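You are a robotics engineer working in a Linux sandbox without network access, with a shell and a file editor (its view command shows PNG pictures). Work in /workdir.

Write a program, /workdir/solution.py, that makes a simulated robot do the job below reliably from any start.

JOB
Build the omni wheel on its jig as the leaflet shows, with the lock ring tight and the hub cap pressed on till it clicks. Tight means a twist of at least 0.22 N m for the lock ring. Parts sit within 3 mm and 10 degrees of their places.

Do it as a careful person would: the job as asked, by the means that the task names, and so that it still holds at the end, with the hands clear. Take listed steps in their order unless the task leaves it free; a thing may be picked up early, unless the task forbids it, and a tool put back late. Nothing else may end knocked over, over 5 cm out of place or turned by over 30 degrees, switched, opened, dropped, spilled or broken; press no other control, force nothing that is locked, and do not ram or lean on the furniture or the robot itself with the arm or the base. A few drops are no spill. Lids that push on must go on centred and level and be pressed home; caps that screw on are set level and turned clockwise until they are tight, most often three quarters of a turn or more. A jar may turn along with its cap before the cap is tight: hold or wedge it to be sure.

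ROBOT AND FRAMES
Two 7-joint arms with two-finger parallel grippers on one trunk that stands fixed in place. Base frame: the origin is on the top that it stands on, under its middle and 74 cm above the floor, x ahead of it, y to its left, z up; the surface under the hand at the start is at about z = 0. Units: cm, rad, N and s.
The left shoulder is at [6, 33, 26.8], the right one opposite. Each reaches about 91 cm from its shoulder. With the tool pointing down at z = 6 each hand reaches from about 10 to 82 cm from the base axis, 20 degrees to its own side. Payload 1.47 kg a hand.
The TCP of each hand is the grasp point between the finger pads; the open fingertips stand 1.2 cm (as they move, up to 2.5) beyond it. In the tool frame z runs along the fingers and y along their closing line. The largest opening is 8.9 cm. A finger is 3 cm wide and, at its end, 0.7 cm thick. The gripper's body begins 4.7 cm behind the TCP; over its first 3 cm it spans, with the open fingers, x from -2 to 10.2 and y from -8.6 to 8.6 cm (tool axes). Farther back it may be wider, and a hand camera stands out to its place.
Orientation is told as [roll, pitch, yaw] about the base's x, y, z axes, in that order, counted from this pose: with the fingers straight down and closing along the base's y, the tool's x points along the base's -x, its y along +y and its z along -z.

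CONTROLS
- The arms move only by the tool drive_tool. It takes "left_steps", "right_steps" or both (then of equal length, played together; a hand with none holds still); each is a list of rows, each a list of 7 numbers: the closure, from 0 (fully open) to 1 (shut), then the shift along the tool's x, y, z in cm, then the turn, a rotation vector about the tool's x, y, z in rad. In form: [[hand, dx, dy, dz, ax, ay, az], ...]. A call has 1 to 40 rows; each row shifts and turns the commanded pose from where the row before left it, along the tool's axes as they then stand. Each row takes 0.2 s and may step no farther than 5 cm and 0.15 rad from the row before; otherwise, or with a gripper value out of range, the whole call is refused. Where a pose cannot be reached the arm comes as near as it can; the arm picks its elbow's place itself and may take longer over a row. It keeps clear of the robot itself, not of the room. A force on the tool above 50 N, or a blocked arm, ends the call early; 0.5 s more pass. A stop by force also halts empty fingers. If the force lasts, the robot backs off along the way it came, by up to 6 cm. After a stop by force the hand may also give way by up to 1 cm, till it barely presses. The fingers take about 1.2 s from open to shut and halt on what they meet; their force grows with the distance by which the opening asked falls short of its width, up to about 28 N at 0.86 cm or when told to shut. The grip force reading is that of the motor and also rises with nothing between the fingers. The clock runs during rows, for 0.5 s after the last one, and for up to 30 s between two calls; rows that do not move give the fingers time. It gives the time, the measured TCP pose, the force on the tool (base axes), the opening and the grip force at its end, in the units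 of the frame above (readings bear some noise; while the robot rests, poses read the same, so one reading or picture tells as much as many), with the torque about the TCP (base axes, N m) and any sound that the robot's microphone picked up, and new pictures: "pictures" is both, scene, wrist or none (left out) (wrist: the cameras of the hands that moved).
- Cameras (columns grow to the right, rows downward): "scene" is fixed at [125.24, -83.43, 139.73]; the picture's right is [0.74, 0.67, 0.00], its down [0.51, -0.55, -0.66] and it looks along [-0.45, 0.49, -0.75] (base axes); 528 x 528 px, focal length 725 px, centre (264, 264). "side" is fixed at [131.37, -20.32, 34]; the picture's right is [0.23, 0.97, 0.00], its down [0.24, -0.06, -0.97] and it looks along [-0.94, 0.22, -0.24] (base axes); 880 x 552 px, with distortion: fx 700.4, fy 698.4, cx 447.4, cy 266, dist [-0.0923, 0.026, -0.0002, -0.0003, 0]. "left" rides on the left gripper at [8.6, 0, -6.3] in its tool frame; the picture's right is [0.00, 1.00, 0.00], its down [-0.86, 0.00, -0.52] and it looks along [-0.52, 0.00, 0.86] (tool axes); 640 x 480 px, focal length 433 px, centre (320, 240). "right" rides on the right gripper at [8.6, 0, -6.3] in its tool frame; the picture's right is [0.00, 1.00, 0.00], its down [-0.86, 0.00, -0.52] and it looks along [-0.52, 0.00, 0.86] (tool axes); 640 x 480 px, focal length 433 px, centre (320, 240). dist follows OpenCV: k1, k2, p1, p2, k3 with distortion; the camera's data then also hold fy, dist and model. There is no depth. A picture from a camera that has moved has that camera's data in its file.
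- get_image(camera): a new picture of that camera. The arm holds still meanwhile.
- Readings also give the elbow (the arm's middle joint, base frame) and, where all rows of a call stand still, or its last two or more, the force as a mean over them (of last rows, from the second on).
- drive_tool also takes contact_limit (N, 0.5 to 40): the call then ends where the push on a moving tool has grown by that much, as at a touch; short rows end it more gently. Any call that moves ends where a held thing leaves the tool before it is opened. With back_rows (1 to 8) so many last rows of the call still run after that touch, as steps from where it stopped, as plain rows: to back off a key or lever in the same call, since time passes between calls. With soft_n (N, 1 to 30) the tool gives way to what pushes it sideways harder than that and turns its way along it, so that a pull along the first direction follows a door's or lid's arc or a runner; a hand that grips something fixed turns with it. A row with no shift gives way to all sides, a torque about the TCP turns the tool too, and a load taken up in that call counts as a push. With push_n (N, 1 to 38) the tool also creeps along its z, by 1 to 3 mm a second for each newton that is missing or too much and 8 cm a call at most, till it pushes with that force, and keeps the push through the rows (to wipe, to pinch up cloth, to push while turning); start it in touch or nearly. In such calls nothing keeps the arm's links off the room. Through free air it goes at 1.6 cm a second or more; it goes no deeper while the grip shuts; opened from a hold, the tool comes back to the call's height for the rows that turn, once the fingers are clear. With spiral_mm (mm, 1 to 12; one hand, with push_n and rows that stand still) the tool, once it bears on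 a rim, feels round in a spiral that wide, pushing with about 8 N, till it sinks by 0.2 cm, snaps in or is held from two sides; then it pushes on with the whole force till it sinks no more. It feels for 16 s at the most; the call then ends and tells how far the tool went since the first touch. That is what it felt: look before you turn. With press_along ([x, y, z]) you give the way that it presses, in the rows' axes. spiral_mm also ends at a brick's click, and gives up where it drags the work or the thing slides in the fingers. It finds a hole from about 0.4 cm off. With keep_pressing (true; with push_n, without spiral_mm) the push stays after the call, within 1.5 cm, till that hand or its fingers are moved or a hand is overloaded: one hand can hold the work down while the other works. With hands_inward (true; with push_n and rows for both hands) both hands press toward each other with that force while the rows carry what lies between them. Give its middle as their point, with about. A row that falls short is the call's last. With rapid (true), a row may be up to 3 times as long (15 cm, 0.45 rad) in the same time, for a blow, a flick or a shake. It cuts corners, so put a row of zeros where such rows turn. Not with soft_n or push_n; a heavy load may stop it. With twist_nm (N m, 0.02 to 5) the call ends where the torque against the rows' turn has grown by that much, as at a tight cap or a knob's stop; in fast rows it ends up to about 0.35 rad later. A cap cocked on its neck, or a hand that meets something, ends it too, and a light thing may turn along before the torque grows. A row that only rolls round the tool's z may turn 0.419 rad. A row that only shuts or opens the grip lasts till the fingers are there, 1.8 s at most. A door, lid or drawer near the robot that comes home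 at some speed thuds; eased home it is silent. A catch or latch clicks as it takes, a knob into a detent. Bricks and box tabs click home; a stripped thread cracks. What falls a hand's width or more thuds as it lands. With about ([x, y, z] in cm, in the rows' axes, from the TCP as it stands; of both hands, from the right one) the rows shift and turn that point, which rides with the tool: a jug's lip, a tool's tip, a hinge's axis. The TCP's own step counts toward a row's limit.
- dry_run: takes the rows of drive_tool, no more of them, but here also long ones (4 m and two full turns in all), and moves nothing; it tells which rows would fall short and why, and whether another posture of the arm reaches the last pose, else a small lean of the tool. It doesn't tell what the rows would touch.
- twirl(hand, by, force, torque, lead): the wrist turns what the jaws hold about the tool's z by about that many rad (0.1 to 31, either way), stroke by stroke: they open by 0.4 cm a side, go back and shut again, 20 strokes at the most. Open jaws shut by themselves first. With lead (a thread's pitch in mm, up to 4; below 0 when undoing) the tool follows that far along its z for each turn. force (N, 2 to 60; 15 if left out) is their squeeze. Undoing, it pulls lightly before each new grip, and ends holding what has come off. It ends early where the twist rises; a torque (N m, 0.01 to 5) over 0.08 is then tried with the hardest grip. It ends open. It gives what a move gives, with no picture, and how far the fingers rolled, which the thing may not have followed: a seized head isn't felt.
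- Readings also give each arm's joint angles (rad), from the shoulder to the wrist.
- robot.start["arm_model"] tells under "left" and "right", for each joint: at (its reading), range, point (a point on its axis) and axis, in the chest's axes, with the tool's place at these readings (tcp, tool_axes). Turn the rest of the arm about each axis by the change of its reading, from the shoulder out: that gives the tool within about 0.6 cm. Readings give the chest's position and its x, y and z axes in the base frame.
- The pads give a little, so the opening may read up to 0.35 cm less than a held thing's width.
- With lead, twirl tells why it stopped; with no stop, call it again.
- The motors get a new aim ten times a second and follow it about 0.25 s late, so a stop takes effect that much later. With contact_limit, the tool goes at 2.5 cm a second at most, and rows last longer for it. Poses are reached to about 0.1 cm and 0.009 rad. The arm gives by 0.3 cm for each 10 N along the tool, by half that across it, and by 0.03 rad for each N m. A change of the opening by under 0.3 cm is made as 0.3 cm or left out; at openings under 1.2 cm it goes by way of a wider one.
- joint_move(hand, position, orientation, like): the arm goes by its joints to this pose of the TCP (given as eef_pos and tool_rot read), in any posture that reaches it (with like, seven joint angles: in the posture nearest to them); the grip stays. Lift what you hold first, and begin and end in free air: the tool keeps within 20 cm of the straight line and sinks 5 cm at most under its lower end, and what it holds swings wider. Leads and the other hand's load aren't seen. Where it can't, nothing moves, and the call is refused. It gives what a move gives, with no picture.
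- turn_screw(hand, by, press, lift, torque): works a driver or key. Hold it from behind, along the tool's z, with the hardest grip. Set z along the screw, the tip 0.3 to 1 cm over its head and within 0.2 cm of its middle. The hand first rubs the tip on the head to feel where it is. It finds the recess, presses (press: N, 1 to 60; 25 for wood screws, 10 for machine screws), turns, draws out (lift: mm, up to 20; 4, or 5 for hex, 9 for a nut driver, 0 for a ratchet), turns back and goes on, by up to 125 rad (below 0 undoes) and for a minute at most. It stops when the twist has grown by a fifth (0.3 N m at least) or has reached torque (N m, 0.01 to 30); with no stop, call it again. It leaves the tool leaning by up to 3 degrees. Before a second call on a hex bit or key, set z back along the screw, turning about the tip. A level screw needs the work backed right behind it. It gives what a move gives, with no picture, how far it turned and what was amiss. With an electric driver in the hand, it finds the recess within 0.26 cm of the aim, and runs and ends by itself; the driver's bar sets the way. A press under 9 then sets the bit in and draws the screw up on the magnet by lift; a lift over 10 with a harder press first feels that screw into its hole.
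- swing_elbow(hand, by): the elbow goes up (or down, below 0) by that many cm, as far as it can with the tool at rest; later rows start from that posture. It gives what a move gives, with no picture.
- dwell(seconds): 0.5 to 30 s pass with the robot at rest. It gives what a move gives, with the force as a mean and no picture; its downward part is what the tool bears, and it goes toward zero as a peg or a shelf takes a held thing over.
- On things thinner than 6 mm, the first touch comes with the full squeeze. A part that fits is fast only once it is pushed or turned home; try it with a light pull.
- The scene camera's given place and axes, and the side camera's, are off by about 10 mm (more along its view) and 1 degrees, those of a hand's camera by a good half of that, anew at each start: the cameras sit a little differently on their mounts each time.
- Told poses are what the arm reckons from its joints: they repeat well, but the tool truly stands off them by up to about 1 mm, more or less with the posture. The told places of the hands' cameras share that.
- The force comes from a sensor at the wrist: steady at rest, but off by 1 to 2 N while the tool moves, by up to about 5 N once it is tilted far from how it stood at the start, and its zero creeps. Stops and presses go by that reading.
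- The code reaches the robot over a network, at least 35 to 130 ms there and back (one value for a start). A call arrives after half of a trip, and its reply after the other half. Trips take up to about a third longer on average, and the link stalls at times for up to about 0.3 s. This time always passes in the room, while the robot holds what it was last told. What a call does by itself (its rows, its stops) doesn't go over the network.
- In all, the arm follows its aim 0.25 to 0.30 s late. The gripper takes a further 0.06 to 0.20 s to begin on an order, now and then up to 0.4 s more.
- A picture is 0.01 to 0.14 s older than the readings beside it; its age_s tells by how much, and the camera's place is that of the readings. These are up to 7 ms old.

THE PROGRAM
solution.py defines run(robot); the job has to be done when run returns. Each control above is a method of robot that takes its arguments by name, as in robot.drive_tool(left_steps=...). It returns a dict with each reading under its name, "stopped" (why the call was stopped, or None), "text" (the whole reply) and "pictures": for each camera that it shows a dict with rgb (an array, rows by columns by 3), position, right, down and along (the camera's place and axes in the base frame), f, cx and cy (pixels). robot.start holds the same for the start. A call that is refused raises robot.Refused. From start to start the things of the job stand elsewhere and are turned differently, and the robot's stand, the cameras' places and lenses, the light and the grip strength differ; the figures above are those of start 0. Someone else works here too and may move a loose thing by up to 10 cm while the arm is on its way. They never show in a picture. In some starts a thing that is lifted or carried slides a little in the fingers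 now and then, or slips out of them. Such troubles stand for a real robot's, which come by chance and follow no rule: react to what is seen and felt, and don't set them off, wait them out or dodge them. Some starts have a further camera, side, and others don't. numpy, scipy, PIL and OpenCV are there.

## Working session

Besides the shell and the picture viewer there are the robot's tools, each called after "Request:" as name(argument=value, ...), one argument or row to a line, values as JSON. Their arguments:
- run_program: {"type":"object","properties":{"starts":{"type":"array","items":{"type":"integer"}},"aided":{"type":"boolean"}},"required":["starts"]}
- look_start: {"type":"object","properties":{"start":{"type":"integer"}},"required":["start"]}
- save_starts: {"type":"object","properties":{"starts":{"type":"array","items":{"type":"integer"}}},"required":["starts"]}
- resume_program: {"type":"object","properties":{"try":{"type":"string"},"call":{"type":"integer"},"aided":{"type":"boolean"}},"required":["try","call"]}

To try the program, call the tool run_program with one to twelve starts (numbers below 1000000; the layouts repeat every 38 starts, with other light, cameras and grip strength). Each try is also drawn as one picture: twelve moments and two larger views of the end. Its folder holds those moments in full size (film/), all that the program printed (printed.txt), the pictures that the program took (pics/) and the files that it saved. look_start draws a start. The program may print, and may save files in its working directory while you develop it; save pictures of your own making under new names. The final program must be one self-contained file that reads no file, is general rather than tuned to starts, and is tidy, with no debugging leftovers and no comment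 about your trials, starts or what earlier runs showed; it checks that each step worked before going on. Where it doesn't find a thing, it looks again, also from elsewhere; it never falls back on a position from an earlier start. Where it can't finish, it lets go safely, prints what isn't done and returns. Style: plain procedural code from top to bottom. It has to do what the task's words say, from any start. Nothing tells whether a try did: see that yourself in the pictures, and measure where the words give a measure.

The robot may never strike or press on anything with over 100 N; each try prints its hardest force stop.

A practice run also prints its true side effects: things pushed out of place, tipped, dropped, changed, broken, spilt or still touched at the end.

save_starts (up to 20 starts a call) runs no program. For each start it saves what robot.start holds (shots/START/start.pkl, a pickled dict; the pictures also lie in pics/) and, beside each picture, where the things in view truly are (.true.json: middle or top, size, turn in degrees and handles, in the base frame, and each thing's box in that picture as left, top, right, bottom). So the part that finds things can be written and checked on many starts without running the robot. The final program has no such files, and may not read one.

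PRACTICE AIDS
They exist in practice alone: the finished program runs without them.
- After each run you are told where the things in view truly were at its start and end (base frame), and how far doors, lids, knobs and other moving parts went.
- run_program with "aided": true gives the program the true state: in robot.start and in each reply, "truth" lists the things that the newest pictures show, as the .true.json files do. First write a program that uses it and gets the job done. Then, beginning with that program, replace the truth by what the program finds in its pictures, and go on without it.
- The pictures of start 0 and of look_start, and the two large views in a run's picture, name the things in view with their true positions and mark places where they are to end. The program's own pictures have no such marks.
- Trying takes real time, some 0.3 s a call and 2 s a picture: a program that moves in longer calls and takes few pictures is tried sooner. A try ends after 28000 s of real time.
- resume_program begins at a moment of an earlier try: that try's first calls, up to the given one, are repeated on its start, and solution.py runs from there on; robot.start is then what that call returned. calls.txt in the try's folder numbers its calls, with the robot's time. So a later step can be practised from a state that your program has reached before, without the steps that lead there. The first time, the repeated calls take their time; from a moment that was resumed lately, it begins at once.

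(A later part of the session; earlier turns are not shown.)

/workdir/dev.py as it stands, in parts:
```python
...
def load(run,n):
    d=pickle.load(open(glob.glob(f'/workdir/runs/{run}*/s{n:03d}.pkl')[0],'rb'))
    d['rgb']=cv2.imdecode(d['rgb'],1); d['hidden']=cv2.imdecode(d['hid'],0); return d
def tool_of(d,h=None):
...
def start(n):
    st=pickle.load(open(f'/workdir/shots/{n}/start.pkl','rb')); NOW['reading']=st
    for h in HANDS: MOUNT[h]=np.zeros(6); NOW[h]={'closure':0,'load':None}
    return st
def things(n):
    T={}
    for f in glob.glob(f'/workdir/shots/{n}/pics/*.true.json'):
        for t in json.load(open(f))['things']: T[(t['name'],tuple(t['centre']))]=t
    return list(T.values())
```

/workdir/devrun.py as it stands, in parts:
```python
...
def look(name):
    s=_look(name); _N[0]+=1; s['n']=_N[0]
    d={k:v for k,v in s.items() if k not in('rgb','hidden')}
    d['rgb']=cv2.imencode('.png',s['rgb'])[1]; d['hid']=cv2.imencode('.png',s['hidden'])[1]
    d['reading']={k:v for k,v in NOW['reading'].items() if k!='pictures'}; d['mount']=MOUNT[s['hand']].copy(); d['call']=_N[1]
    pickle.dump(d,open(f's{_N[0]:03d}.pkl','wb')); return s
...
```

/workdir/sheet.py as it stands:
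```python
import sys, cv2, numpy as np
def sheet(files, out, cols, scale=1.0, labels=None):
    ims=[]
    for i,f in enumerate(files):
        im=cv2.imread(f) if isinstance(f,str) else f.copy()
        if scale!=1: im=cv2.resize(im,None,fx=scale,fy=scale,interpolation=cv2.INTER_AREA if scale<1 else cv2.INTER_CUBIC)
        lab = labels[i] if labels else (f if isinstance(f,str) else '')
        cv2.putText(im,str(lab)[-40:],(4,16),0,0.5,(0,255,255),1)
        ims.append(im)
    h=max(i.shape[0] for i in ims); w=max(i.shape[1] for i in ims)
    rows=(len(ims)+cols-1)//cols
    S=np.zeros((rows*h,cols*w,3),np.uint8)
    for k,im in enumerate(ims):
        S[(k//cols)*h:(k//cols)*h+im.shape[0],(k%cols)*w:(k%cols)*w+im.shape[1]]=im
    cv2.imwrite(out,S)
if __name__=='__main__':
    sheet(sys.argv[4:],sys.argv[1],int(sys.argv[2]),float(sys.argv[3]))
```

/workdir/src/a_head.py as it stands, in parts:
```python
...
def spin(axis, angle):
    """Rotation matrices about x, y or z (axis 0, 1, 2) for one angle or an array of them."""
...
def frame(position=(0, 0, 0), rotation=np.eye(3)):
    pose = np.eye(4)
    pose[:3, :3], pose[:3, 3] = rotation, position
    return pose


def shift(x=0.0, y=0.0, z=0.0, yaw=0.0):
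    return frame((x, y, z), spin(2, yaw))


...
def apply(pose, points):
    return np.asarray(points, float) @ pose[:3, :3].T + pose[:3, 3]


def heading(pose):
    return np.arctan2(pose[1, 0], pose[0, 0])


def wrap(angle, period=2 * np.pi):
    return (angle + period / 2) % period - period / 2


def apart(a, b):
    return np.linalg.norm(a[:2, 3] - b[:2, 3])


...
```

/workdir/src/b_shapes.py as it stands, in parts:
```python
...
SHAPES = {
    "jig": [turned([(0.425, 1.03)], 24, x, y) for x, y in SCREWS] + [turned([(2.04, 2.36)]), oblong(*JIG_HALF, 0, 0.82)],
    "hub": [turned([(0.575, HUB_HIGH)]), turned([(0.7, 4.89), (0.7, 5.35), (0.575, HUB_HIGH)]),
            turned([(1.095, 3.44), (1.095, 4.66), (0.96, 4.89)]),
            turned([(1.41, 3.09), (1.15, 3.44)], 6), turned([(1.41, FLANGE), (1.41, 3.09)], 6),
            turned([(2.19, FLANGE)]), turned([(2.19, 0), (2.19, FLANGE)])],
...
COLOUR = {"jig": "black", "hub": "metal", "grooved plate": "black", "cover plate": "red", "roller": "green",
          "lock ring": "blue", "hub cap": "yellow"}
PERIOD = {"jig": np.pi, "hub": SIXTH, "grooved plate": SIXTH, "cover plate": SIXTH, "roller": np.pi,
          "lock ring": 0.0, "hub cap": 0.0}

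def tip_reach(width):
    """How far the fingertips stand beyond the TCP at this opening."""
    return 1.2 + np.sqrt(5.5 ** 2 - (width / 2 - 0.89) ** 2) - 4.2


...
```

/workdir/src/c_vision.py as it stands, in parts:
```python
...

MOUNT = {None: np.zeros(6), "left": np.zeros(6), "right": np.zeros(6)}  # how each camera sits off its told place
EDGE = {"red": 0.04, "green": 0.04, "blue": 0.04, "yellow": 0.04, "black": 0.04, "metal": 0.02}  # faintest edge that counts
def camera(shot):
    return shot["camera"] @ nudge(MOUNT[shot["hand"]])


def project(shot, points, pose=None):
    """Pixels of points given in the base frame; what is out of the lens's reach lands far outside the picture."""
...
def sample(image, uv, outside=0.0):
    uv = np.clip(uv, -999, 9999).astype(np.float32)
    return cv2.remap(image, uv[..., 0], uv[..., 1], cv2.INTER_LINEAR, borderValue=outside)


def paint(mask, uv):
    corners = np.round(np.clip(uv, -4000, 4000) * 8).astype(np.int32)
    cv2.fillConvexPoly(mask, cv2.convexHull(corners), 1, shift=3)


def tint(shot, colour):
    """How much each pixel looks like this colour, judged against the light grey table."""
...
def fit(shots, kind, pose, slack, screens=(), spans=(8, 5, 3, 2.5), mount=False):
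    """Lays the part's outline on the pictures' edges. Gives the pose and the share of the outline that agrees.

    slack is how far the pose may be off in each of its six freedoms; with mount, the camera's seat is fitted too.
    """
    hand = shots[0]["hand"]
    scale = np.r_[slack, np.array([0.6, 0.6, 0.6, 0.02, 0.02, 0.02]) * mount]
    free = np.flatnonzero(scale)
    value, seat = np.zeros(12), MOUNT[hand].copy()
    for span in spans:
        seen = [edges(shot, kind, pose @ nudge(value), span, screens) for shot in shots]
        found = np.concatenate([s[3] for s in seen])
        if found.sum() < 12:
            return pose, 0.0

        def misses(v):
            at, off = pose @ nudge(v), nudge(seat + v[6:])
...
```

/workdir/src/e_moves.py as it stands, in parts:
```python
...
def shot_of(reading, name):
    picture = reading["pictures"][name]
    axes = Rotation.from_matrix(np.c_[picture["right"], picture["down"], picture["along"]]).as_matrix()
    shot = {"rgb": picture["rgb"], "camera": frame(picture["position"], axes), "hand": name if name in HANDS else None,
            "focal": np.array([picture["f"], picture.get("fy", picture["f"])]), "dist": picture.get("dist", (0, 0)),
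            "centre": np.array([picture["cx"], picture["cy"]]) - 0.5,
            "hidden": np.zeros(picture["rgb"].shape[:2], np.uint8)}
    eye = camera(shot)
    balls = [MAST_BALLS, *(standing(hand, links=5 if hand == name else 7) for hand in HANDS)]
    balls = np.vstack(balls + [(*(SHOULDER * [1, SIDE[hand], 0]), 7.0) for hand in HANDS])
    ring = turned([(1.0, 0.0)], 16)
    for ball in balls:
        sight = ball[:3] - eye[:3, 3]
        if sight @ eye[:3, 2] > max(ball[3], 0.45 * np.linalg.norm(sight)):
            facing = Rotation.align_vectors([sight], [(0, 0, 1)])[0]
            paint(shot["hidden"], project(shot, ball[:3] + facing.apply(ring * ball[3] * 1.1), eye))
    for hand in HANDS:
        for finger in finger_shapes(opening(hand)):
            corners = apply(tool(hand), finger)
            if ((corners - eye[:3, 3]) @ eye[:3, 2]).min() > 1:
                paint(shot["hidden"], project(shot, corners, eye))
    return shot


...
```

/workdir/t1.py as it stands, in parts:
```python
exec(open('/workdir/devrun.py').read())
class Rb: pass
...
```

View /tmp/a.png

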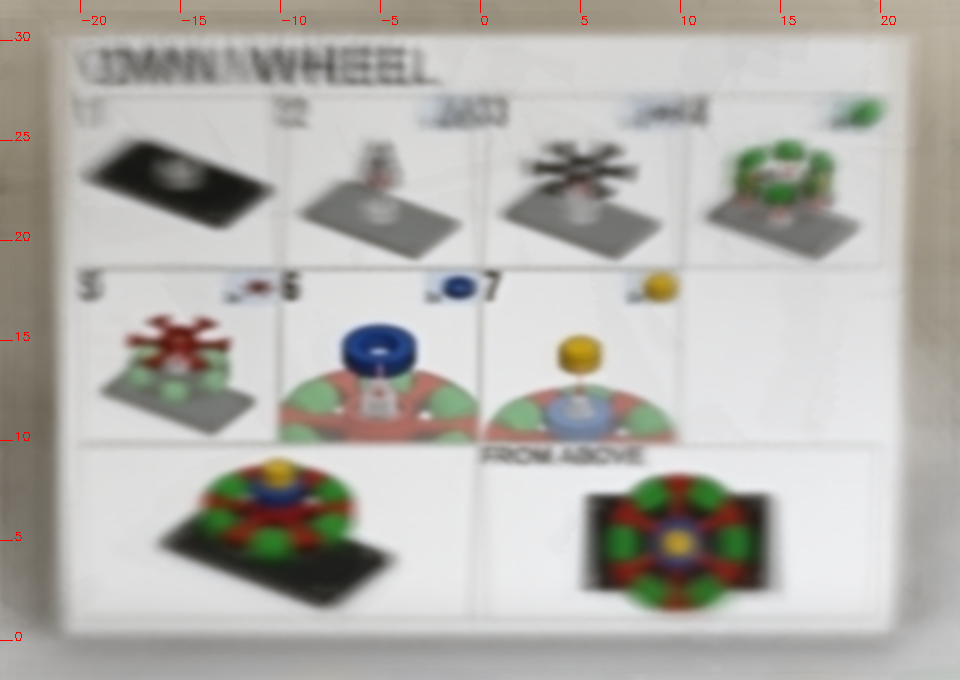

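```bash
cd /workdir
python - <<'E'
s=open('/workdir/src/c_vision.py').read()
s=s.replace('''MOUNT = {None: np.zeros(6), "left": np.zeros(6), "right": np.zeros(6)}  # how each camera sits off its told place''','''MOUNT = {name: np.zeros(6) for name in ("scene", "side", *HANDS)}  # how each camera sits off its told place''')
s=s.replace('MOUNT[shot["hand"]]','MOUNT[shot["name"]]').replace('hand = shots[0]["hand"]','name = shots[0]["name"]').replace('MOUNT[hand]','MOUNT[name]')
s+='''

def stain(shot, colour):
    """Which pixels are of this colour, from 0 to 1; "ink" is any colour or black, "metal" a grey unlike the table's."""
    key = colour + " stain"
    if key not in shot:
        if colour in ("red", "green", "blue", "yellow"):
            value = (tint(shot, colour) - (0.45 if colour == "yellow" else 0.15)) / 0.1
        elif colour == "ink":
            value = np.max([stain(shot, c) for c in ("red", "green", "blue", "yellow", "black")], 0)
        else:
            grey = tint(shot, "metal")
            plain = (0.3 - np.max([tint(shot, c) for c in ("red", "green", "blue", "yellow")], 0)) / 0.1
            if colour == "black":
                value = np.minimum((0.5 - grey) / 0.12, plain)
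            else:
                coarse = cv2.resize(np.clip(grey * 128, 0, 255).astype(np.uint8), None, fx=0.25, fy=0.25)
                table = cv2.resize(cv2.medianBlur(coarse, 41 if shot["name"] in HANDS else 15), grey.shape[::-1]) / 128
                value = np.min([(np.abs(grey / (table + 0.01) - 1) - 0.06) / 0.14, plain, (grey - 0.2) / 0.1], 0)
        shot[key] = np.clip(value, 0, 1).astype(np.float32)
    return shot[key]


def visible(shot, screens=()):
    hidden = shot["hidden"].copy()
    eye = camera(shot)
    for screen in screens:
        if ((screen - eye[:3, 3]) @ eye[:3, 2]).max() > 1:
            paint(hidden, project(shot, screen, eye))
    return (hidden == 0).astype(np.float32)


def spot(shot, kind, middle, reach, screens=()):
    """Where on the table within reach of the middle the picture shows the part, as a list of (score, pose)."""
    cell, corners = 0.25, np.vstack(SHAPES[kind])
    steps = np.arange(-reach - 12, reach + 12, cell)
    level = middle[2, 3] + {"jig": 0.8, "hub": 1.8, "roller": 0.0}.get(kind, 0.7 * corners[:, 2].max())
    ground = np.stack(np.meshgrid(steps + middle[0, 3], steps + middle[1, 3], [level]), -1)[:, :, 0]
    uv = project(shot, ground)
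    seen = sample(visible(shot, screens), uv) * (camera(shot)[2, 3] > 0.3 * np.linalg.norm(ground - camera(shot)[:3, 3], axis=2))
    marks = sample(stain(shot, COLOUR[kind]), uv) * seen
    half = int((np.linalg.norm(corners[:, :2], axis=1).max() + 3) / cell)
    gap = 0.4 + 0.3 * np.ptp(corners[:, 2]) * (kind != "jig")
    best, turns = np.zeros(seen.shape), np.zeros(seen.shape)
    for yaw in np.arange(0, PERIOD[kind], 0.1) if "plate" in kind or kind == "jig" else [0.0]:
        inside = np.zeros((2 * half + 1,) * 2, np.uint8)
        for piece in SHAPES[kind]:
            paint(inside, apply(shift(yaw=yaw), piece)[:, :2] / cell + half)
        far = cv2.distanceTransform(1 - inside, cv2.DIST_L2, 5) * cell
        (part, part_seen), (rim, rim_seen) = [[cv2.filter2D(image, -1, (area / area.sum()).astype(np.float32)) for image in (marks, seen)]
                                              for area in (inside, (far > gap) & (far < gap + 1.2))]
        score = (part / np.maximum(part_seen, 0.6) - rim / np.maximum(rim_seen, 0.3)) * np.minimum(1, 2 * rim_seen)
        turns[score > best] = yaw
        best = np.maximum(best, score)
    best[np.hypot(*np.meshgrid(steps, steps)) > reach] = 0
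    peaks = (best == cv2.dilate(best, np.ones((15, 15)))) & (best > 0.2)
    found = [(best[j, i], shift(*ground[j, i, :2], middle[2, 3], turns[j, i])) for j, i in np.argwhere(peaks)]
    return sorted(found, key=lambda item: -item[0])[:12]


def spot_leaflet(shot, poses):
    """How well the leaflet's print shows in the picture at each of these places, given as rows of x, y and yaw."""
    eye, seen = camera(shot), visible(shot)
    turn = spin(2, poses[:, 2])
    foot = np.c_[poses[:, :2], np.zeros(len(poses))]
    sight = eye[:3, 3] - foot - turn @ apply(LEAFLET_FACE, (0, 15, 0))
    facing = (sight * (turn @ LEAFLET_FACE[:3, 2])).sum(1) > 0.15 * np.linalg.norm(sight, axis=1)
    blur = 0.4 * shot["focal"][0] / np.median(np.linalg.norm(sight, axis=1))
    sums = np.zeros((2, 2, len(poses)))
    for colour, marks in LEAFLET_PRINT.items():
        image = cv2.GaussianBlur(stain(shot, "ink" if colour == "blank" else colour), (0, 0), blur)
        points = np.einsum("nij,mj->nmi", turn, apply(LEAFLET_FACE, np.c_[marks, np.zeros(len(marks))])) + foot[:, None]
        uv = np.array_split(project(shot, points, eye), len(poses) // 30000 + 1)
        clear = np.vstack([sample(seen, some) for some in uv])
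        sums[int(colour == "blank")] += [(np.vstack([sample(image, some) for some in uv]) * clear).sum(1), clear.sum(1)]
    return facing * (sums[0, 0] / (sums[0, 1] + 4) - (sums[1, 0] + 0.3) / (sums[1, 1] + 2))
'''
open('/workdir/src/c_vision.py','w').write(s)
s=open('/workdir/src/b_shapes.py').read()
s=s.replace('''

def tip_reach''','''
LEAFLET_FACE = frame((0, -9.5, 0.2), spin(0, 1.082))
LEAFLET = np.array([(x, y, z) for x in (-21, 21) for y, z in ((-9.65, 0), (4.6, 26.7), (9.65, 0))])
LEAFLET_PRINT = {"black": [(-17.7, 23.2), (-13, 22.2), (5, 23.6), (-8, 3.1), (-14, 4.7), (13.7, 6.6), (6, 3.1)],
                 "red": [(-15, 14.7), (-10, 6.4), (9.9, 7.3), (9.9, 2.3)],
                 "green": [(15.2, 22.3), (15.4, 24.5), (-10.4, 4.9), (-13, 6.1), (7.1, 4.8), (12.6, 4.8)],
                 "blue": [(-6.1, 14.3), (-4, 14.3), (-1, 17.6)],
                 "yellow": [(5, 14.3), (9, 17.6), (9.9, 4.8), (-10.2, 8.3)],
                 "blank": [(15, 14), (18, 11), (13, 11), (13, 17), (0, 4), (-3, 7.5), (2.5, 6), (-18, 8), (-17, 2), (17.5, 5),
                           (10, 28.5), (17, 28.5), (-8.7, 15.5), (1, 14.5), (-9, 24), (-18, 19.5), (9.5, 23.5)]}


def tip_reach''')
open('/workdir/src/b_shapes.py','w').write(s)
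s=open('/workdir/src/e_moves.py').read()
s=s.replace('"hand": name if name in HANDS else None,','"name": name,')
open('/workdir/src/e_moves.py','w').write(s)
s=open('/workdir/dev.py').read()
s=s.replace("d['rgb']=cv2.imdecode(d['rgb'],1);","d.setdefault('name',d.get('hand') or 'side'); d['hand']=d['name']; d['rgb']=cv2.imdecode(d['rgb'],1);").replace("for h in HANDS: MOUNT[h]=np.zeros(6); NOW[h]={'closure':0,'load':None}","for h in HANDS: NOW[h]={'closure':0,'load':None}\n    for h in MOUNT: MOUNT[h]=np.zeros(6)")
open('/workdir/dev.py','w').write(s)
s=open('/workdir/devrun.py').read()
s=s.replace("s['hand']","s['name']")
open('/workdir/devrun.py','w').write(s)
E
cat > t7.py <<'E'
from dev import *
import time
J={}
for n in range(38):
    t0=time.time(); st=start(n); S=[shot_of(st,c) for c in ('scene','side','left','right')]
    L=[t for t in things(n) if 'leaflet' in t['name']][0]; LP=shift(*L['centre'][:2],0,np.radians(L['yaw']))
    R=[spot(s,'jig',shift(35,0),60) for s in S]
    jig=max([r[0] for r in R[:1] if r],key=lambda r:r[0])[1]; J[n]=jig
    rel=np.linalg.inv(LP)@jig; t1=time.time()
    g=np.stack(np.meshgrid(np.arange(-30,30.1,1),np.arange(14,46,1),np.arange(-.4,.41,.05)),-1).reshape(-1,3)
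    P=np.vstack([np.c_[apply(jig@shift(yaw=k),g*[1,1,0])[:,:2],g[:,2]+heading(jig)+k] for k in (0,np.pi)])
    o=''
    for s in S:
        sc=spot_leaflet(s,P); b=P[sc.argmax()]; o+=f' | {sc.max():.2f} {np.linalg.norm(b[:2]-LP[:2,3]):4.1f} {np.degrees(wrap(b[2]-heading(LP))):4.0f}'
    print(n,' '.join(f'{r[0][0]:.2f}/{apart(r[0][1],jig):3.0f}' if r else '   -    ' for r in R),f'2nd {R[0][1][0] if len(R[0])>1 else 0:.2f}',rel[:2,3].round(0),round(np.degrees(wrap(heading(rel),np.pi))),o,f'{t1-t0:.1f} {time.time()-t1:.1f}')
pickle.dump(J,open('jigs.pkl','wb'))
E
python t7.py
```

```text
0 0.91/  0 0.79/  4 0.87/  3 0.89/  3 2nd 0.42 [-12. -25.] 0  | 0.55  3.2    0 | 0.59  1.0    3 | 0.41  0.5    0 | 0.10 64.4 -180 8.6 1.6
1 0.92/  0 0.83/  1 0.50/ 65    -     2nd 0.35 [ -7. -31.] 2  | 0.35  1.8    4 | 0.54  0.9   -1 | 0.53  0.9    2 | 0.17  1.4  -10 8.1 1.5
2 0.85/  0 0.43/  3 0.62/ 61 0.32/ 37 2nd 0.41 [ -5. -30.] 3  | 0.49  3.4   -0 | 0.40  2.0   -0 | 0.63  1.1   -0 | 0.14 26.6  -17 8.0 1.6
3 0.90/  0 0.83/  3 0.89/  1 0.90/  1 2nd 0.50 [ -7. -28.] 3  | 0.53  1.0    0 | 0.44  4.0    0 | 0.21 57.3  160 | 0.54  0.5    0 8.5 1.6
4 0.90/  0 0.68/  2    -        -     2nd 0.41 [-10. -26.] 3  | 0.37  0.9   -3 | 0.57  2.1   -0 | 0.27  2.4    8 | 0.17 13.9   -6 8.1 1.6
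5 0.84/  0 0.89/  9 0.89/  3 0.92/  2 2nd 0.44 [ -6. -26.] 0  | 0.44  4.4    0 | 0.44  8.7    3 | 0.19 43.9 -177 | 0.41  1.0    0 8.2 1.5
6 0.80/  0 0.83/  5 0.80/ 59 0.41/ 42 2nd 0.50 [ -2. -28.] 1  | 0.26  0.5    1 | 0.48  3.6   -2 | 0.65  0.8    1 | 0.12 28.1   12 7.7 1.4
7 0.60/  0 0.87/  2 0.79/  2    -     2nd 0.44 [ -5. -27.] -3  | 0.35  0.8   -0 | 0.44  0.2    2 | 0.62  0.2    2 | 0.22  4.2   14 8.3 1.6
8 0.86/  0 0.62/  2 0.86/  1 0.91/  1 2nd 0.47 [ -5. -29.] 0  | 0.52  0.5    0 | 0.51  2.6    0 | 0.12 59.0  174 | 0.46  0.5    0 8.6 1.6
9 0.89/  0 0.67/  4 0.37/ 57 0.20/ 54 2nd 0.40 [-12. -27.] 5  | 0.30  0.7   -1 | 0.46  2.9    2 | 0.49  0.8    2 | 0.10 17.6  -10 8.5 1.6
10 0.89/  0 0.85/  2 0.59/ 57    -     2nd 0.62 [ -2. -30.] 4  | 0.15  2.9   -2 | 0.54  0.5    1 | 0.62  1.5    1 | 0.22 15.8    9 8.5 1.6
11 0.94/  0 0.83/  3 0.51/ 47 0.27/ 28 2nd 0.47 [ -8. -27.] -2  | 0.53  1.5   -2 | 0.57  2.3    1 | 0.51  0.3    1 | 0.12 18.0  -25 8.7 1.7
12 0.90/  0 0.76/  3 0.54/  1 0.30/ 40 2nd 0.45 [ -6. -27.] 1  | 0.44  2.2    1 | 0.59  1.2    1 | 0.50  1.2    1 | 0.14 18.2  -17 8.3 1.6
13 0.88/  0 0.88/  2 0.67/ 44 0.88/  2 2nd 0.42 [ -7. -28.] 1  | 0.60  2.3    1 | 0.55  4.5   -2 | 0.43  0.9   -2 | 0.41  0.5    3 8.1 1.6
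14 0.94/  0 0.84/  4 0.85/  3    -     2nd 0.46 [ -3. -32.] 3  | 0.26  1.9   -0 | 0.50  4.3   -0 | 0.59  0.4   -0 | 0.21 55.1  160 8.5 1.6
15 0.84/  0 0.61/  5 0.20/ 44    -     2nd 0.39 [-14. -23.] 7  | 0.24  2.4   -2 | 0.44  6.8    1 | 0.15 23.3    7 | 0.14  8.1    4 8.7 1.6
16 0.83/  0    -     0.89/  2 0.89/  2 2nd 0.57 [ -2. -29.] 2  | 0.44  1.8    2 | 0.39  1.0    2 | 0.22 80.6 -164 | 0.48  0.3   -1 8.8 1.7
17 0.48/  0 0.82/ 27 0.88/ 26    -     2nd 0.44 [-32. -39.] 39  | 0.14 61.3 -124 | 0.06 25.9   50 | 0.13 42.9 -127 | 0.04 57.5 -164 8.9 1.7
18 0.87/  0 0.60/  3 0.87/  4    -     2nd 0.40 [ -1. -22.] 14  | 0.08 40.3 -169 | 0.50  1.8    2 | 0.60  0.4    2 | -0.00 42.8  171 8.8 1.7
19 0.85/  0 0.91/  2    -        -     2nd 0.71 [-12. -31.] -1  | 0.31  2.7   -1 | 0.53  0.1    2 | 0.51  1.9   -4 | 0.11 16.9  -13 9.3 1.6
20 0.87/  0 0.70/  1 0.50/  5    -     2nd 0.72 [ -3. -32.] 3  | 0.55  2.9    3 | 0.57  1.3    3 | 0.61  0.9   -0 | 0.19 50.0  171 9.0 1.7
21 0.88/  0 0.78/  3    -     0.42/ 35 2nd 0.36 [ -5. -30.] 3  | 0.40  1.4   -0 | 0.46  3.4   -0 | 0.58  0.4   -0 | 0.18 23.1  -20 8.8 1.7
22 0.87/  0 0.56/  2 0.90/ 63 0.80/  0 2nd 0.51 [  6. -21.] 9  | 0.20 35.9  174 | 0.40  3.4   -3 | 0.53  1.2    0 | 0.50  0.8    3 8.7 1.6
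23 0.89/  0 0.81/  0 0.22/ 66 0.60/  5 2nd 0.40 [ -3. -29.] -1  | 0.47  1.1    2 | 0.49  1.6    2 | 0.49  1.0   -1 | 0.37  0.2    2 8.9 1.8
24 0.87/  0 0.65/  4 0.24/ 64 0.34/ 45 2nd 0.43 [-12. -27.] 4  | 0.30  2.3    1 | 0.54  4.2    1 | 0.53  1.0    1 | 0.20  4.0  -19 8.4 1.7
25 0.85/  0 0.81/  5 0.84/  2 0.69/ 62 2nd 0.42 [-17. -23.] 1  | 0.56  2.5   -2 | 0.45  3.9    1 | 0.50  1.3   -2 | 0.51  1.7    4 8.6 1.6
26 0.69/  0 0.73/  3 0.27/ 48    -     2nd 0.40 [-20. -25.] 1  | 0.17  1.3    1 | 0.57  2.0   -2 | 0.12 50.3   -8 | 0.21 40.1  158 8.2 1.5
27 0.87/  0 0.78/  1 0.21/ 41 0.73/  0 2nd 0.47 [ -5. -27.] 0  | 0.41  1.6   -0 | 0.59  0.7   -0 | 0.52  0.7   -3 | 0.62  0.7   -0 8.0 1.6
28 0.85/  0 0.84/  1 0.58/ 53 0.44/ 70 2nd 0.60 [-13. -30.] -6  | 0.46  1.9   -0 | 0.38  0.5   -0 | 0.48  0.5   -0 | 0.31  1.0   -6 7.7 1.4
29 0.86/  0 0.79/  3 0.88/  2 0.85/  4 2nd 0.43 [ -9. -29.] 0  | 0.33  3.7    3 | 0.47  3.1    0 | 0.18 53.1  177 | 0.44  1.3   11 7.9 1.6
30 0.82/  0 0.79/  3 0.84/  2    -     2nd 0.51 [ -6. -30.] 4  | 0.47  1.4    1 | 0.50  2.4    1 | 0.65  0.2    1 | 0.43  0.9   -5 8.5 1.7
31 0.79/  0 0.81/  2 0.86/  3    -     2nd 0.33 [ -2. -25.] 6  | 0.45  4.3   -0 | 0.50  1.0   -0 | 0.53  0.1   -0 | 0.50  0.1   -0 8.6 1.7
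32 0.82/  0 0.70/  3 0.37/ 42 0.47/  7 2nd 0.70 [-10. -26.] 1  | 0.47  5.0    1 | 0.53  2.8    1 | 0.15 17.2   -5 | 0.21  4.0  -14 8.6 1.7
33 0.86/  0 0.46/  5 0.28/ 62    -     2nd 0.39 [ -6. -30.] 3  | 0.42  0.6    3 | 0.37  5.0   -0 | 0.60  0.9   -0 | 0.27 22.8  -12 8.6 1.6
34 0.88/  0 0.81/  2 0.55/ 40 0.32/ 35 2nd 0.43 [ -1. -27.] 2  | 0.47  3.6   -1 | 0.47  3.6   -1 | 0.49  1.4    2 | 0.17 53.6  162 8.4 1.7
35 0.48/  0 0.84/  6 0.71/ 52 0.26/ 37 2nd 0.45 [-18. -29.] -8  | 0.11 18.5  -23 | 0.55  3.3   -2 | 0.39  0.9    3 | 0.47  1.5   -2 9.0 1.5
36 0.84/  0 0.81/  4 0.87/  2 0.87/  2 2nd 0.52 [  5. -28.] 4  | 0.47  3.1    1 | 0.40  1.0    1 | 0.59  0.4    1 | 0.45  1.2   -5 8.3 1.7
37 0.63/  0 0.84/  7 0.28/  4 0.33/ 30 2nd 0.37 [ -8. -29.] 5  | 0.42  1.9    5 | 0.38  7.3   -1 | 0.54  0.7   -1 | 0.52  0.7    2 8.7 1.7
```

```bash
cd /workdir && python - <<'E'
s=open('/workdir/src/c_vision.py').read()
i=s.index('def spot_leaflet')
s=s[:i]+'''def spot_leaflet(shot):
    """Where the picture shows the leaflet's print best, as (score, pose)."""
    eye, seen = camera(shot), visible(shot)

    def grid(*axes):
        return np.stack(np.meshgrid(*axes), -1).reshape(-1, 3)

    def best_of(places, blur, count):
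        turn, foot = spin(2, places[:, 2]), places * [1, 1, 0]
        middle = foot + turn @ apply(LEAFLET_FACE, (0, 15, 0))
        sight = eye[:3, 3] - middle
        facing = (sight * (turn @ LEAFLET_FACE[:3, 2])).sum(1) > 0.15 * np.linalg.norm(sight, axis=1)
        ahead = -sight @ eye[:3, 2] > 0.5 * np.linalg.norm(sight, axis=1)
        some = np.flatnonzero(facing & ahead)
        sums = np.zeros((2, 2, len(places)))
        for colour, marks in LEAFLET_PRINT.items():
            image = cv2.GaussianBlur(stain(shot, "ink" if colour == "blank" else colour), (0, 0), blur)
            marks = apply(LEAFLET_FACE, np.c_[marks, np.zeros(len(marks))])
            for first in range(0, len(some), 20000):
                i = some[first:first + 20000]
                uv = project(shot, marks @ np.swapaxes(turn[i], 1, 2) + foot[i, None], eye)
                clear = sample(seen, uv)
                sums[int(colour == "blank")][:, i] += [(sample(image, uv) * clear).sum(1), clear.sum(1)]
        score = sums[0, 0] / (sums[0, 1] + 4) - (sums[1, 0] + 0.3) / (sums[1, 1] + 2)
        return score.max(), places[np.argsort(-score)[:count]]

    blur = 4.0 if shot["name"] in HANDS else 2.0
    _, rough = best_of(grid(np.arange(-20, 105, 1.5), np.arange(-90, 90, 1.5), np.arange(0, 2 * np.pi, 0.1)), 1.6 * blur, 20)
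    near = grid(np.arange(-1.2, 1.3, 0.3), np.arange(-1.2, 1.3, 0.3), np.arange(-0.08, 0.09, 0.02))
    score, [(x, y, yaw)] = best_of((rough[:, None] + near).reshape(-1, 3), blur, 1)
    return score, shift(x, y, 0, yaw)
'''
s=s.replace('''    cell, corners = 0.25, np.vstack(SHAPES[kind])
''','''    corners = np.vstack(SHAPES[kind])
    radius = np.linalg.norm(corners[:, :2], axis=1).max()
    cell = 0.2 + 0.03 * radius
''').replace("half = int((np.linalg.norm(corners[:, :2], axis=1).max() + 3) / cell)","half = int((radius + 4) / cell)")
open('/workdir/src/c_vision.py','w').write(s)
E
cat > t7.py <<'E'
from dev import *
import time,sys
out={}
for n in range(int(sys.argv[1]),38,2):
    t0=time.time(); st=start(n); S=[shot_of(st,c) for c in ('scene','side','left','right')]
    T=things(n); L=[t for t in T if 'leaflet' in t['name']][0]; LP=shift(*L['centre'][:2],0,np.radians(L['yaw']))
    R=[spot_leaflet(s) for s in S]; t1=time.time()
    o=''.join(f' | {sc:.2f} {apart(b,LP):4.1f} {np.degrees(wrap(heading(b)-heading(LP))):4.0f}' for sc,b in R)
    P=max(R,key=lambda r:r[0])[1]; scr=[apply(P,LEAFLET*[1.1,1.1,1.07])]
    R={k:[spot(s,k,shift(35,0,2.36*(k=='roller')),65,scr) for s in S] for k in SHAPES}
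    out[n]=(P,R)
    print(n,o,f'{t1-t0:.1f} {time.time()-t1:.1f}',flush=True)
pickle.dump(out,open(f'/tmp/spots{sys.argv[1]}.pkl','wb'))
E
export OMP_NUM_THREADS=1 OPENBLAS_NUM_THREADS=1; (python t7.py 0 > /tmp/o0 & python t7.py 1 > /tmp/o1; wait); cat /tmp/o0 /tmp/o1 | sort -n
```

```text
0  | 0.50  3.5    0 | 0.74  0.3    1 | 0.45  0.9   -0 | 0.28 20.3   25 5.4 7.5
1  | 0.45  1.0    1 | 0.69  1.3   -2 | 0.70  1.0    0 | 0.33 52.7  105 5.7 7.4
2  | 0.56  3.2    0 | 0.49  1.2   -1 | 0.66  0.7    0 | 0.33 44.9   83 5.3 7.5
3  | 0.58  1.4    1 | 0.39  3.3    1 | 0.29 44.4   11 | 0.63  0.3    1 5.2 7.4
4  | 0.54  1.3   -1 | 0.69  1.9    0 | 0.27  2.5    8 | 0.19 24.1    8 5.1 6.9
5  | 0.45  4.1   -1 | 0.45  8.2    2 | 0.28 28.9   51 | 0.58  0.3   -0 5.0 7.1
6  | 0.28 107.3   50 | 0.48  3.5   -2 | 0.70  1.2    1 | 0.33 34.0  103 4.8 7.5
7  | 0.50  0.7    0 | 0.55  0.3    1 | 0.68  0.3    1 | 0.22 34.9   28 4.9 7.5
8  | 0.60  0.8    1 | 0.54  3.1   -0 | 0.32 31.5  112 | 0.46  0.6    2 5.1 7.3
9  | 0.27 80.6  147 | 0.57  3.4    2 | 0.54  0.7   -0 | 0.17 37.0   38 5.3 7.5
10  | 0.27 80.0 -175 | 0.67  0.8    0 | 0.65  1.3    1 | 0.22 39.5  106 5.4 7.5
11  | 0.72  0.9   -0 | 0.60  2.2   -0 | 0.54  1.1   -2 | 0.30 35.6    9 5.1 7.6
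12  | 0.64  2.7    1 | 0.67  0.9    1 | 0.57  0.8    1 | 0.30 15.7  112 5.6 7.4
13  | 0.67  1.9    0 | 0.60  4.1   -1 | 0.54  0.5   -1 | 0.49  0.5    3 5.4 7.5
14  | 0.27 85.9  169 | 0.40  4.4   -1 | 0.63  0.8    0 | 0.30 73.6   51 5.7 7.4
15  | 0.30  2.5   -1 | 0.47  7.6    2 | 0.23 11.9  -54 | 0.23 19.2   95 5.4 7.7
16  | 0.44  1.9    1 | 0.35  1.4   -0 | 0.30 82.8 -157 | 0.52  0.2    1 5.1 7.3
17  | 0.60  2.2    1 | 0.71  1.3   -0 | 0.57  0.4   -0 | 0.29 39.2   65 5.5 7.7
18  | 0.23 93.7  165 | 0.60  2.3    1 | 0.67  0.3    1 | 0.21 33.1    4 5.0 7.4
19  | 0.45  3.2    1 | 0.69  0.7    1 | 0.52  1.2   -1 | 0.27 37.7   54 5.5 7.6
20  | 0.58  2.9    2 | 0.71  1.7    2 | 0.65  0.9    1 | 0.33 40.2   46 4.8 7.4
21  | 0.48  1.3    0 | 0.63  2.4   -1 | 0.61  0.1   -1 | 0.30 15.3  115 5.2 7.3
22  | 0.31 48.8  180 | 0.48  3.4   -2 | 0.70  0.6   -1 | 0.48  0.6   -1 5.3 7.5
23  | 0.55  0.7   -0 | 0.56  1.3   -0 | 0.62  0.7   -1 | 0.39  0.2   -0 5.2 7.2
24  | 0.42  2.1    1 | 0.65  3.5    1 | 0.67  0.4    1 | 0.33 25.0   65 4.9 7.0
25  | 0.61  3.0    1 | 0.51  4.0    1 | 0.56  0.9   -1 | 0.50  1.5    1 5.4 7.1
26  | 0.27 74.4  -85 | 0.68  2.0   -1 | 0.18 48.0  107 | 0.29 45.1    9 4.5 6.9
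27  | 0.56  1.4   -0 | 0.73  0.9   -0 | 0.55  1.3   -6 | 0.59  0.9   -0 4.5 7.0
28  | 0.54  2.3   -1 | 0.48  0.9    1 | 0.60  0.3    1 | 0.34  5.0   98 5.1 7.2
29  | 0.34  3.7    1 | 0.58  3.0    1 | 0.29 39.9 -110 | 0.49  2.6   -7 4.6 7.1
30  | 0.51  1.8    1 | 0.66  2.3   -1 | 0.66  0.1    0 | 0.38  1.1    2 5.2 7.1
31  | 0.48  4.4    3 | 0.64  1.7   -0 | 0.57  0.5    1 | 0.49  0.2   -0 4.8 7.2
32  | 0.49  5.3    1 | 0.63  2.1    1 | 0.26 27.1   40 | 0.23 23.1   96 4.9 7.1
33  | 0.49  0.4    1 | 0.34  5.0    1 | 0.63  0.6    0 | 0.35 25.8   -2 4.9 7.0
34  | 0.60  3.2    0 | 0.58  2.9   -1 | 0.55  1.6    0 | 0.33 29.9  108 5.1 7.0
35  | 0.27 77.7   26 | 0.61  3.6   -1 | 0.46  0.7    2 | 0.43  1.5   -3 5.2 7.0
36  | 0.56  2.5    0 | 0.37  1.3    0 | 0.66  1.0    0 | 0.40  0.4   -1 4.7 6.2
37  | 0.51  1.3   -0 | 0.42  8.0   -2 | 0.55  0.4    1 | 0.52  0.2   -0 4.3 6.2
```

```bash
cd /workdir && cat > t8.py <<'E'
from dev import *
D={**pickle.load(open('/tmp/spots0.pkl','rb')),**pickle.load(open('/tmp/spots1.pkl','rb'))}
NAME={'hub':'wheel hub'}
J={}
for n in range(38):
    P,R=D[n]; T=things(n); o=f'{n:2d}'
    c=[(sum(max([s for s,p in r if apart(p,p0)<8],default=0) for r in R['jig']),s0,p0) for r0 in R['jig'][:1]+R['jig'][2:] for s0,p0 in r0]
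    c.sort(key=lambda t:-t[0]-t[1]); J[n]=c[0][2]; sec=[t for t in c if apart(t[2],J[n])>10]
    o+=f' jig {c[0][0]:.1f}/{sec[0][0] if sec else 0:.1f}'
    for k in ('hub','grooved plate','cover plate','roller','lock ring','hub cap'):
        tt=[shift(*t['centre']) for t in T if t['name']==NAME.get(k,k)]
        if not tt: o+=f' | {k[:3]}  ?            '; continue
        tr=[max([s for s,p in r if min(apart(p,t) for t in tt)<(4,8,3,3)[i]],default=0) for i,r in enumerate(R[k])]
        fa=[max([s for s,p in r if min(apart(p,t) for t in tt)>=(5,10,4,4)[i] and (k!='hub' or apart(p,J[n])>10)],default=0) for i,r in enumerate(R[k])]
        f=lambda v:''.join(str(min(9,int(x*10))) if x else '.' for x in v)
        o+=f' | {k[:3]} {f(tr)} f {f(fa)}'
    print(o)
pickle.dump(J,open('jigs.pkl','wb'))
E
python t8.py
```

```text
 0 jig 3.2/0.9 | hub 98.8 f 6967 | gro 86.. f 4434 | cov 9... f 44.2 | rol 9899 f .... | loc 982. f .... | hub 89.7 f 55.5
 1 jig 1.6/0.3 | hub 78.. f 8637 | gro 8... f 34.2 | cov .9.. f 32.3 | rol 89.8 f .... | loc 7988 f .... | hub 88.. f 45.5
 2 jig 1.2/0.7 | hub 88.. f 8543 | gro 89.. f 3333 | cov 28.. f 32.4 | rol 87.9 f .... | loc 7... f .... | hub .8.. f 5..6
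 3 jig 3.2/1.0 | hub 8999 f 7674 | gro 889. f 4343 | cov 88.8 f ..22 | rol 9899 f .... | loc 97.. f .... | hub 8899 f 3.32
 4 jig 1.5/0.9 | hub 66.. f 6769 | gro 97.. f 35.. | cov 892. f 35.2 | rol 88.9 f .... | loc 89.9 f .... | hub 89.5 f 44.5
 5 jig 3.3/1.4 | hub 8.88 f 8696 | gro 8898 f 3433 | cov 8828 f 3.22 | rol 9.89 f .... | loc 9... f .... | hub 8899 f 5243
 6 jig 1.5/0.5 | hub 7... f 8629 | gro 8... f 4444 | cov 9.6. f 33.2 | rol 97.9 f .... | loc 97.. f .... | hub 87.. f 44.5
 7 jig 2.1/0.0 | hub 88.. f 6545 | gro 98.. f 434. | cov 8... f .... | rol 78.9 f .... | loc 9989 f .... | hub 78.. f .2.3
 8 jig 3.0/1.0 | hub 987. f 9457 | gro 888. f 3443 | cov 8969 f 33.3 | rol 83.9 f .... | loc 97.. f .... | hub 88.9 f 34.5
 9 jig 1.5/0.4 | hub 64.. f 6656 | gro 3... f 4342 | cov 89.. f .2.. | rol 78.9 f .... | loc 8... f .... | hub 89.9 f 32.3
10 jig 1.6/1.0 | hub 98.. f 8855 | gro 88.. f 442. | cov 8.8. f 4..2 | rol 88.9 f .... | loc 89.. f .... | hub 89.9 f 44.5
11 jig 2.0/1.0 | hub 87.. f 5885 | gro 96.. f 3343 | cov 58.. f 43.3 | rol 87.9 f .... | loc 89.. f .... | hub 89.. f 44.5
12 jig 2.1/1.3 | hub 77.. f 7655 | gro 864. f 3433 | cov 89.. f 23.2 | rol 87.9 f .... | loc 89.8 f .... | hub 9897 f 55.5
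13 jig 2.7/0.7 | hub 85.. f 8834 | gro 83.. f 4333 | cov 98.. f .2.. | rol 98.8 f .... | loc 89.8 f .... | hub 8888 f 33.4
14 jig 2.4/0.5 | hub 77.. f 888. | gro 8... f 344. | cov 888. f 52.2 | rol 87.9 f .... | loc 888. f .... | hub 78.. f 33.4
15 jig 1.3/0.9 | hub 78.. f 7755 | gro .... f 442. | cov 92.. f 43.. | rol 88.9 f .... | loc 99.8 f .... | hub 99.8 f 33.3
16 jig 2.5/0.5 | hub ..8. f 8388 | gro 8.9. f 3233 | cov 8.99 f 2... | rol 8... f .... | loc 9.99 f .... | hub 7.98 f 4...
17 jig 1.5/0.9 | hub .8.4 f 6788 | gro 87.. f 233. | cov 89.. f .224 | rol .899 f .... | loc .9.. f .... | hub .89. f .455
18 jig 2.2/0.4 | hub 87.. f 7633 | gro .... f 444. | cov 8.8. f 34.2 | rol 78.8 f .... | loc 9... f .... | hub 888. f 54.4
19 jig 1.7/0.7 | hub .... f 8664 | gro .... f 842. | cov ..7. f 83.3 | rol 87.8 f .... | loc .... f .... | hub 878. f 43.4
20 jig 1.9/0.4 | hub .74. f 7882 | gro 9... f 444. | cov 85.. f ..23 | rol 9899 f .... | loc 98.. f .... | hub .8.. f 2455
21 jig 1.5/0.3 | hub 867. f 8566 | gro 9... f 34.3 | cov 838. f 33.4 | rol 87.8 f .... | loc 4... f .... | hub 88.. f 54.5
22 jig 2.9/0.3 | hub 78.. f 8776 | gro 28.. f 3444 | cov 89.. f 2... | rol 86.8 f .... | loc 8..8 f .... | hub 8769 f 4..3
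23 jig 2.1/0.7 | hub 7.77 f 7825 | gro 79.. f 4324 | cov 89.. f 3.23 | rol 8868 f .... | loc 99.. f .... | hub 8.69 f 5344
24 jig 1.4/0.9 | hub 98.8 f 4648 | gro 88.. f 4423 | cov 98.. f 2..2 | rol 8.88 f .... | loc 9988 f .... | hub 88.8 f 4.43
25 jig 2.3/0.7 | hub 87.. f 5668 | gro 99.. f 4433 | cov 888. f .2.2 | rol 8787 f .4.2 | loc 89.. f .... | hub 9888 f 2244
26 jig 1.3/0.3 | hub 8... f 5484 | gro 9... f 333. | cov 898. f .3.. | rol 88.9 f .... | loc 96.. f .... | hub 88.. f 42.2
27 jig 2.2/1.0 | hub 878. f 7777 | gro 88.. f 4424 | cov 892. f 24.2 | rol 98.8 f .... | loc 39.. f .... | hub 8889 f 55.5
28 jig 1.8/0.7 | hub 98.. f 9858 | gro 89.. f 4443 | cov 89.. f .... | rol 8789 f .... | loc .8.. f .... | hub .6.8 f 4.43
29 jig 3.2/1.6 | hub 989. f 8775 | gro 8898 f 4443 | cov 89.8 f .2.. | rol 999. f .... | loc 94.7 f .... | hub 7... f 3.3.
30 jig 2.3/1.0 | hub 84.. f 5765 | gro 87.. f 444. | cov 8.8. f .3.2 | rol 77.9 f .... | loc 89.. f .... | hub 8889 f .4.5
31 jig 2.3/0.7 | hub 87.. f 8665 | gro 88.. f 444. | cov 89.. f .2.. | rol .7.. f 7... | loc 99.. f .... | hub 988. f 64..
32 jig 1.9/0.5 | hub .6.. f 7478 | gro .... f 7424 | cov ..8. f 84.. | rol 97.9 f .... | loc .8.. f .... | hub .... f 22.2
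33 jig 1.2/0.8 | hub 97.. f 5857 | gro 88.. f 35.3 | cov .8.. f 2224 | rol 8788 f .... | loc 897. f .... | hub 77.. f 5455
34 jig 1.6/0.9 | hub 98.. f 6665 | gro 46.. f 4433 | cov 9.8. f 43.3 | rol 88.9 f .... | loc 28.. f .... | hub 99.. f 65.5
35 jig 1.2/0.4 | hub .8.. f 8646 | gro 82.. f 4433 | cov .8.. f .3.2 | rol 8888 f .... | loc 89.. f .... | hub .879 f 4524
36 jig 3.2/0.8 | hub 88.5 f 7636 | gro 87.. f 4444 | cov 887. f .... | rol 86.9 f .... | loc 98.. f .... | hub 8799 f 3..5
37 jig 1.7/0.6 | hub ..9. f 7794 | gro 8... f 4343 | cov 8.8. f .2.. | rol 86.8 f .... | loc 99.. f .... | hub 87.. f 34.4
```

```bash
cd /workdir && cat > t9.py <<'E'
from dev import *
import sys
D={**pickle.load(open('/tmp/spots0.pkl','rb')),**pickle.load(open('/tmp/spots1.pkl','rb'))}
ims=[]
for n,ci in [(19,0),(32,0),(15,0),(18,0),(8,0),(28,0)]:
    st=start(n); s=shot_of(st,('scene','side','left','right')[ci]); P,R=D[n]
    im=s['rgb'][...,::-1].copy(); v=visible(s,[apply(P,LEAFLET*[1.1,1.1,1.07])]); im[v==0]=im[v==0]*.6+np.array([80,0,0])*.4
    for sc,p in R['hub'][ci][:6]:
        uv=project(s,apply(p,[[0,0,1.8]]))[0].astype(int); cv2.circle(im,tuple(map(int,uv)),14,(255,0,255)); cv2.putText(im,f'{sc:.2f}',tuple(map(int,uv+10)),0,.4,(255,0,255))
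    for t in things(n):
        uv=project(s,np.array([t['centre']]))[0].astype(int); cv2.circle(im,tuple(map(int,uv)),3,(0,255,255),-1)
        if 'roller' not in t['name']: cv2.putText(im,t['name'][:7],tuple(map(int,uv+[4,-4])),0,.4,(0,255,255))
    ims.append(im)
sheet(ims,'/tmp/a.png',3)
E
python t9.py
```

```text
(no output)
```

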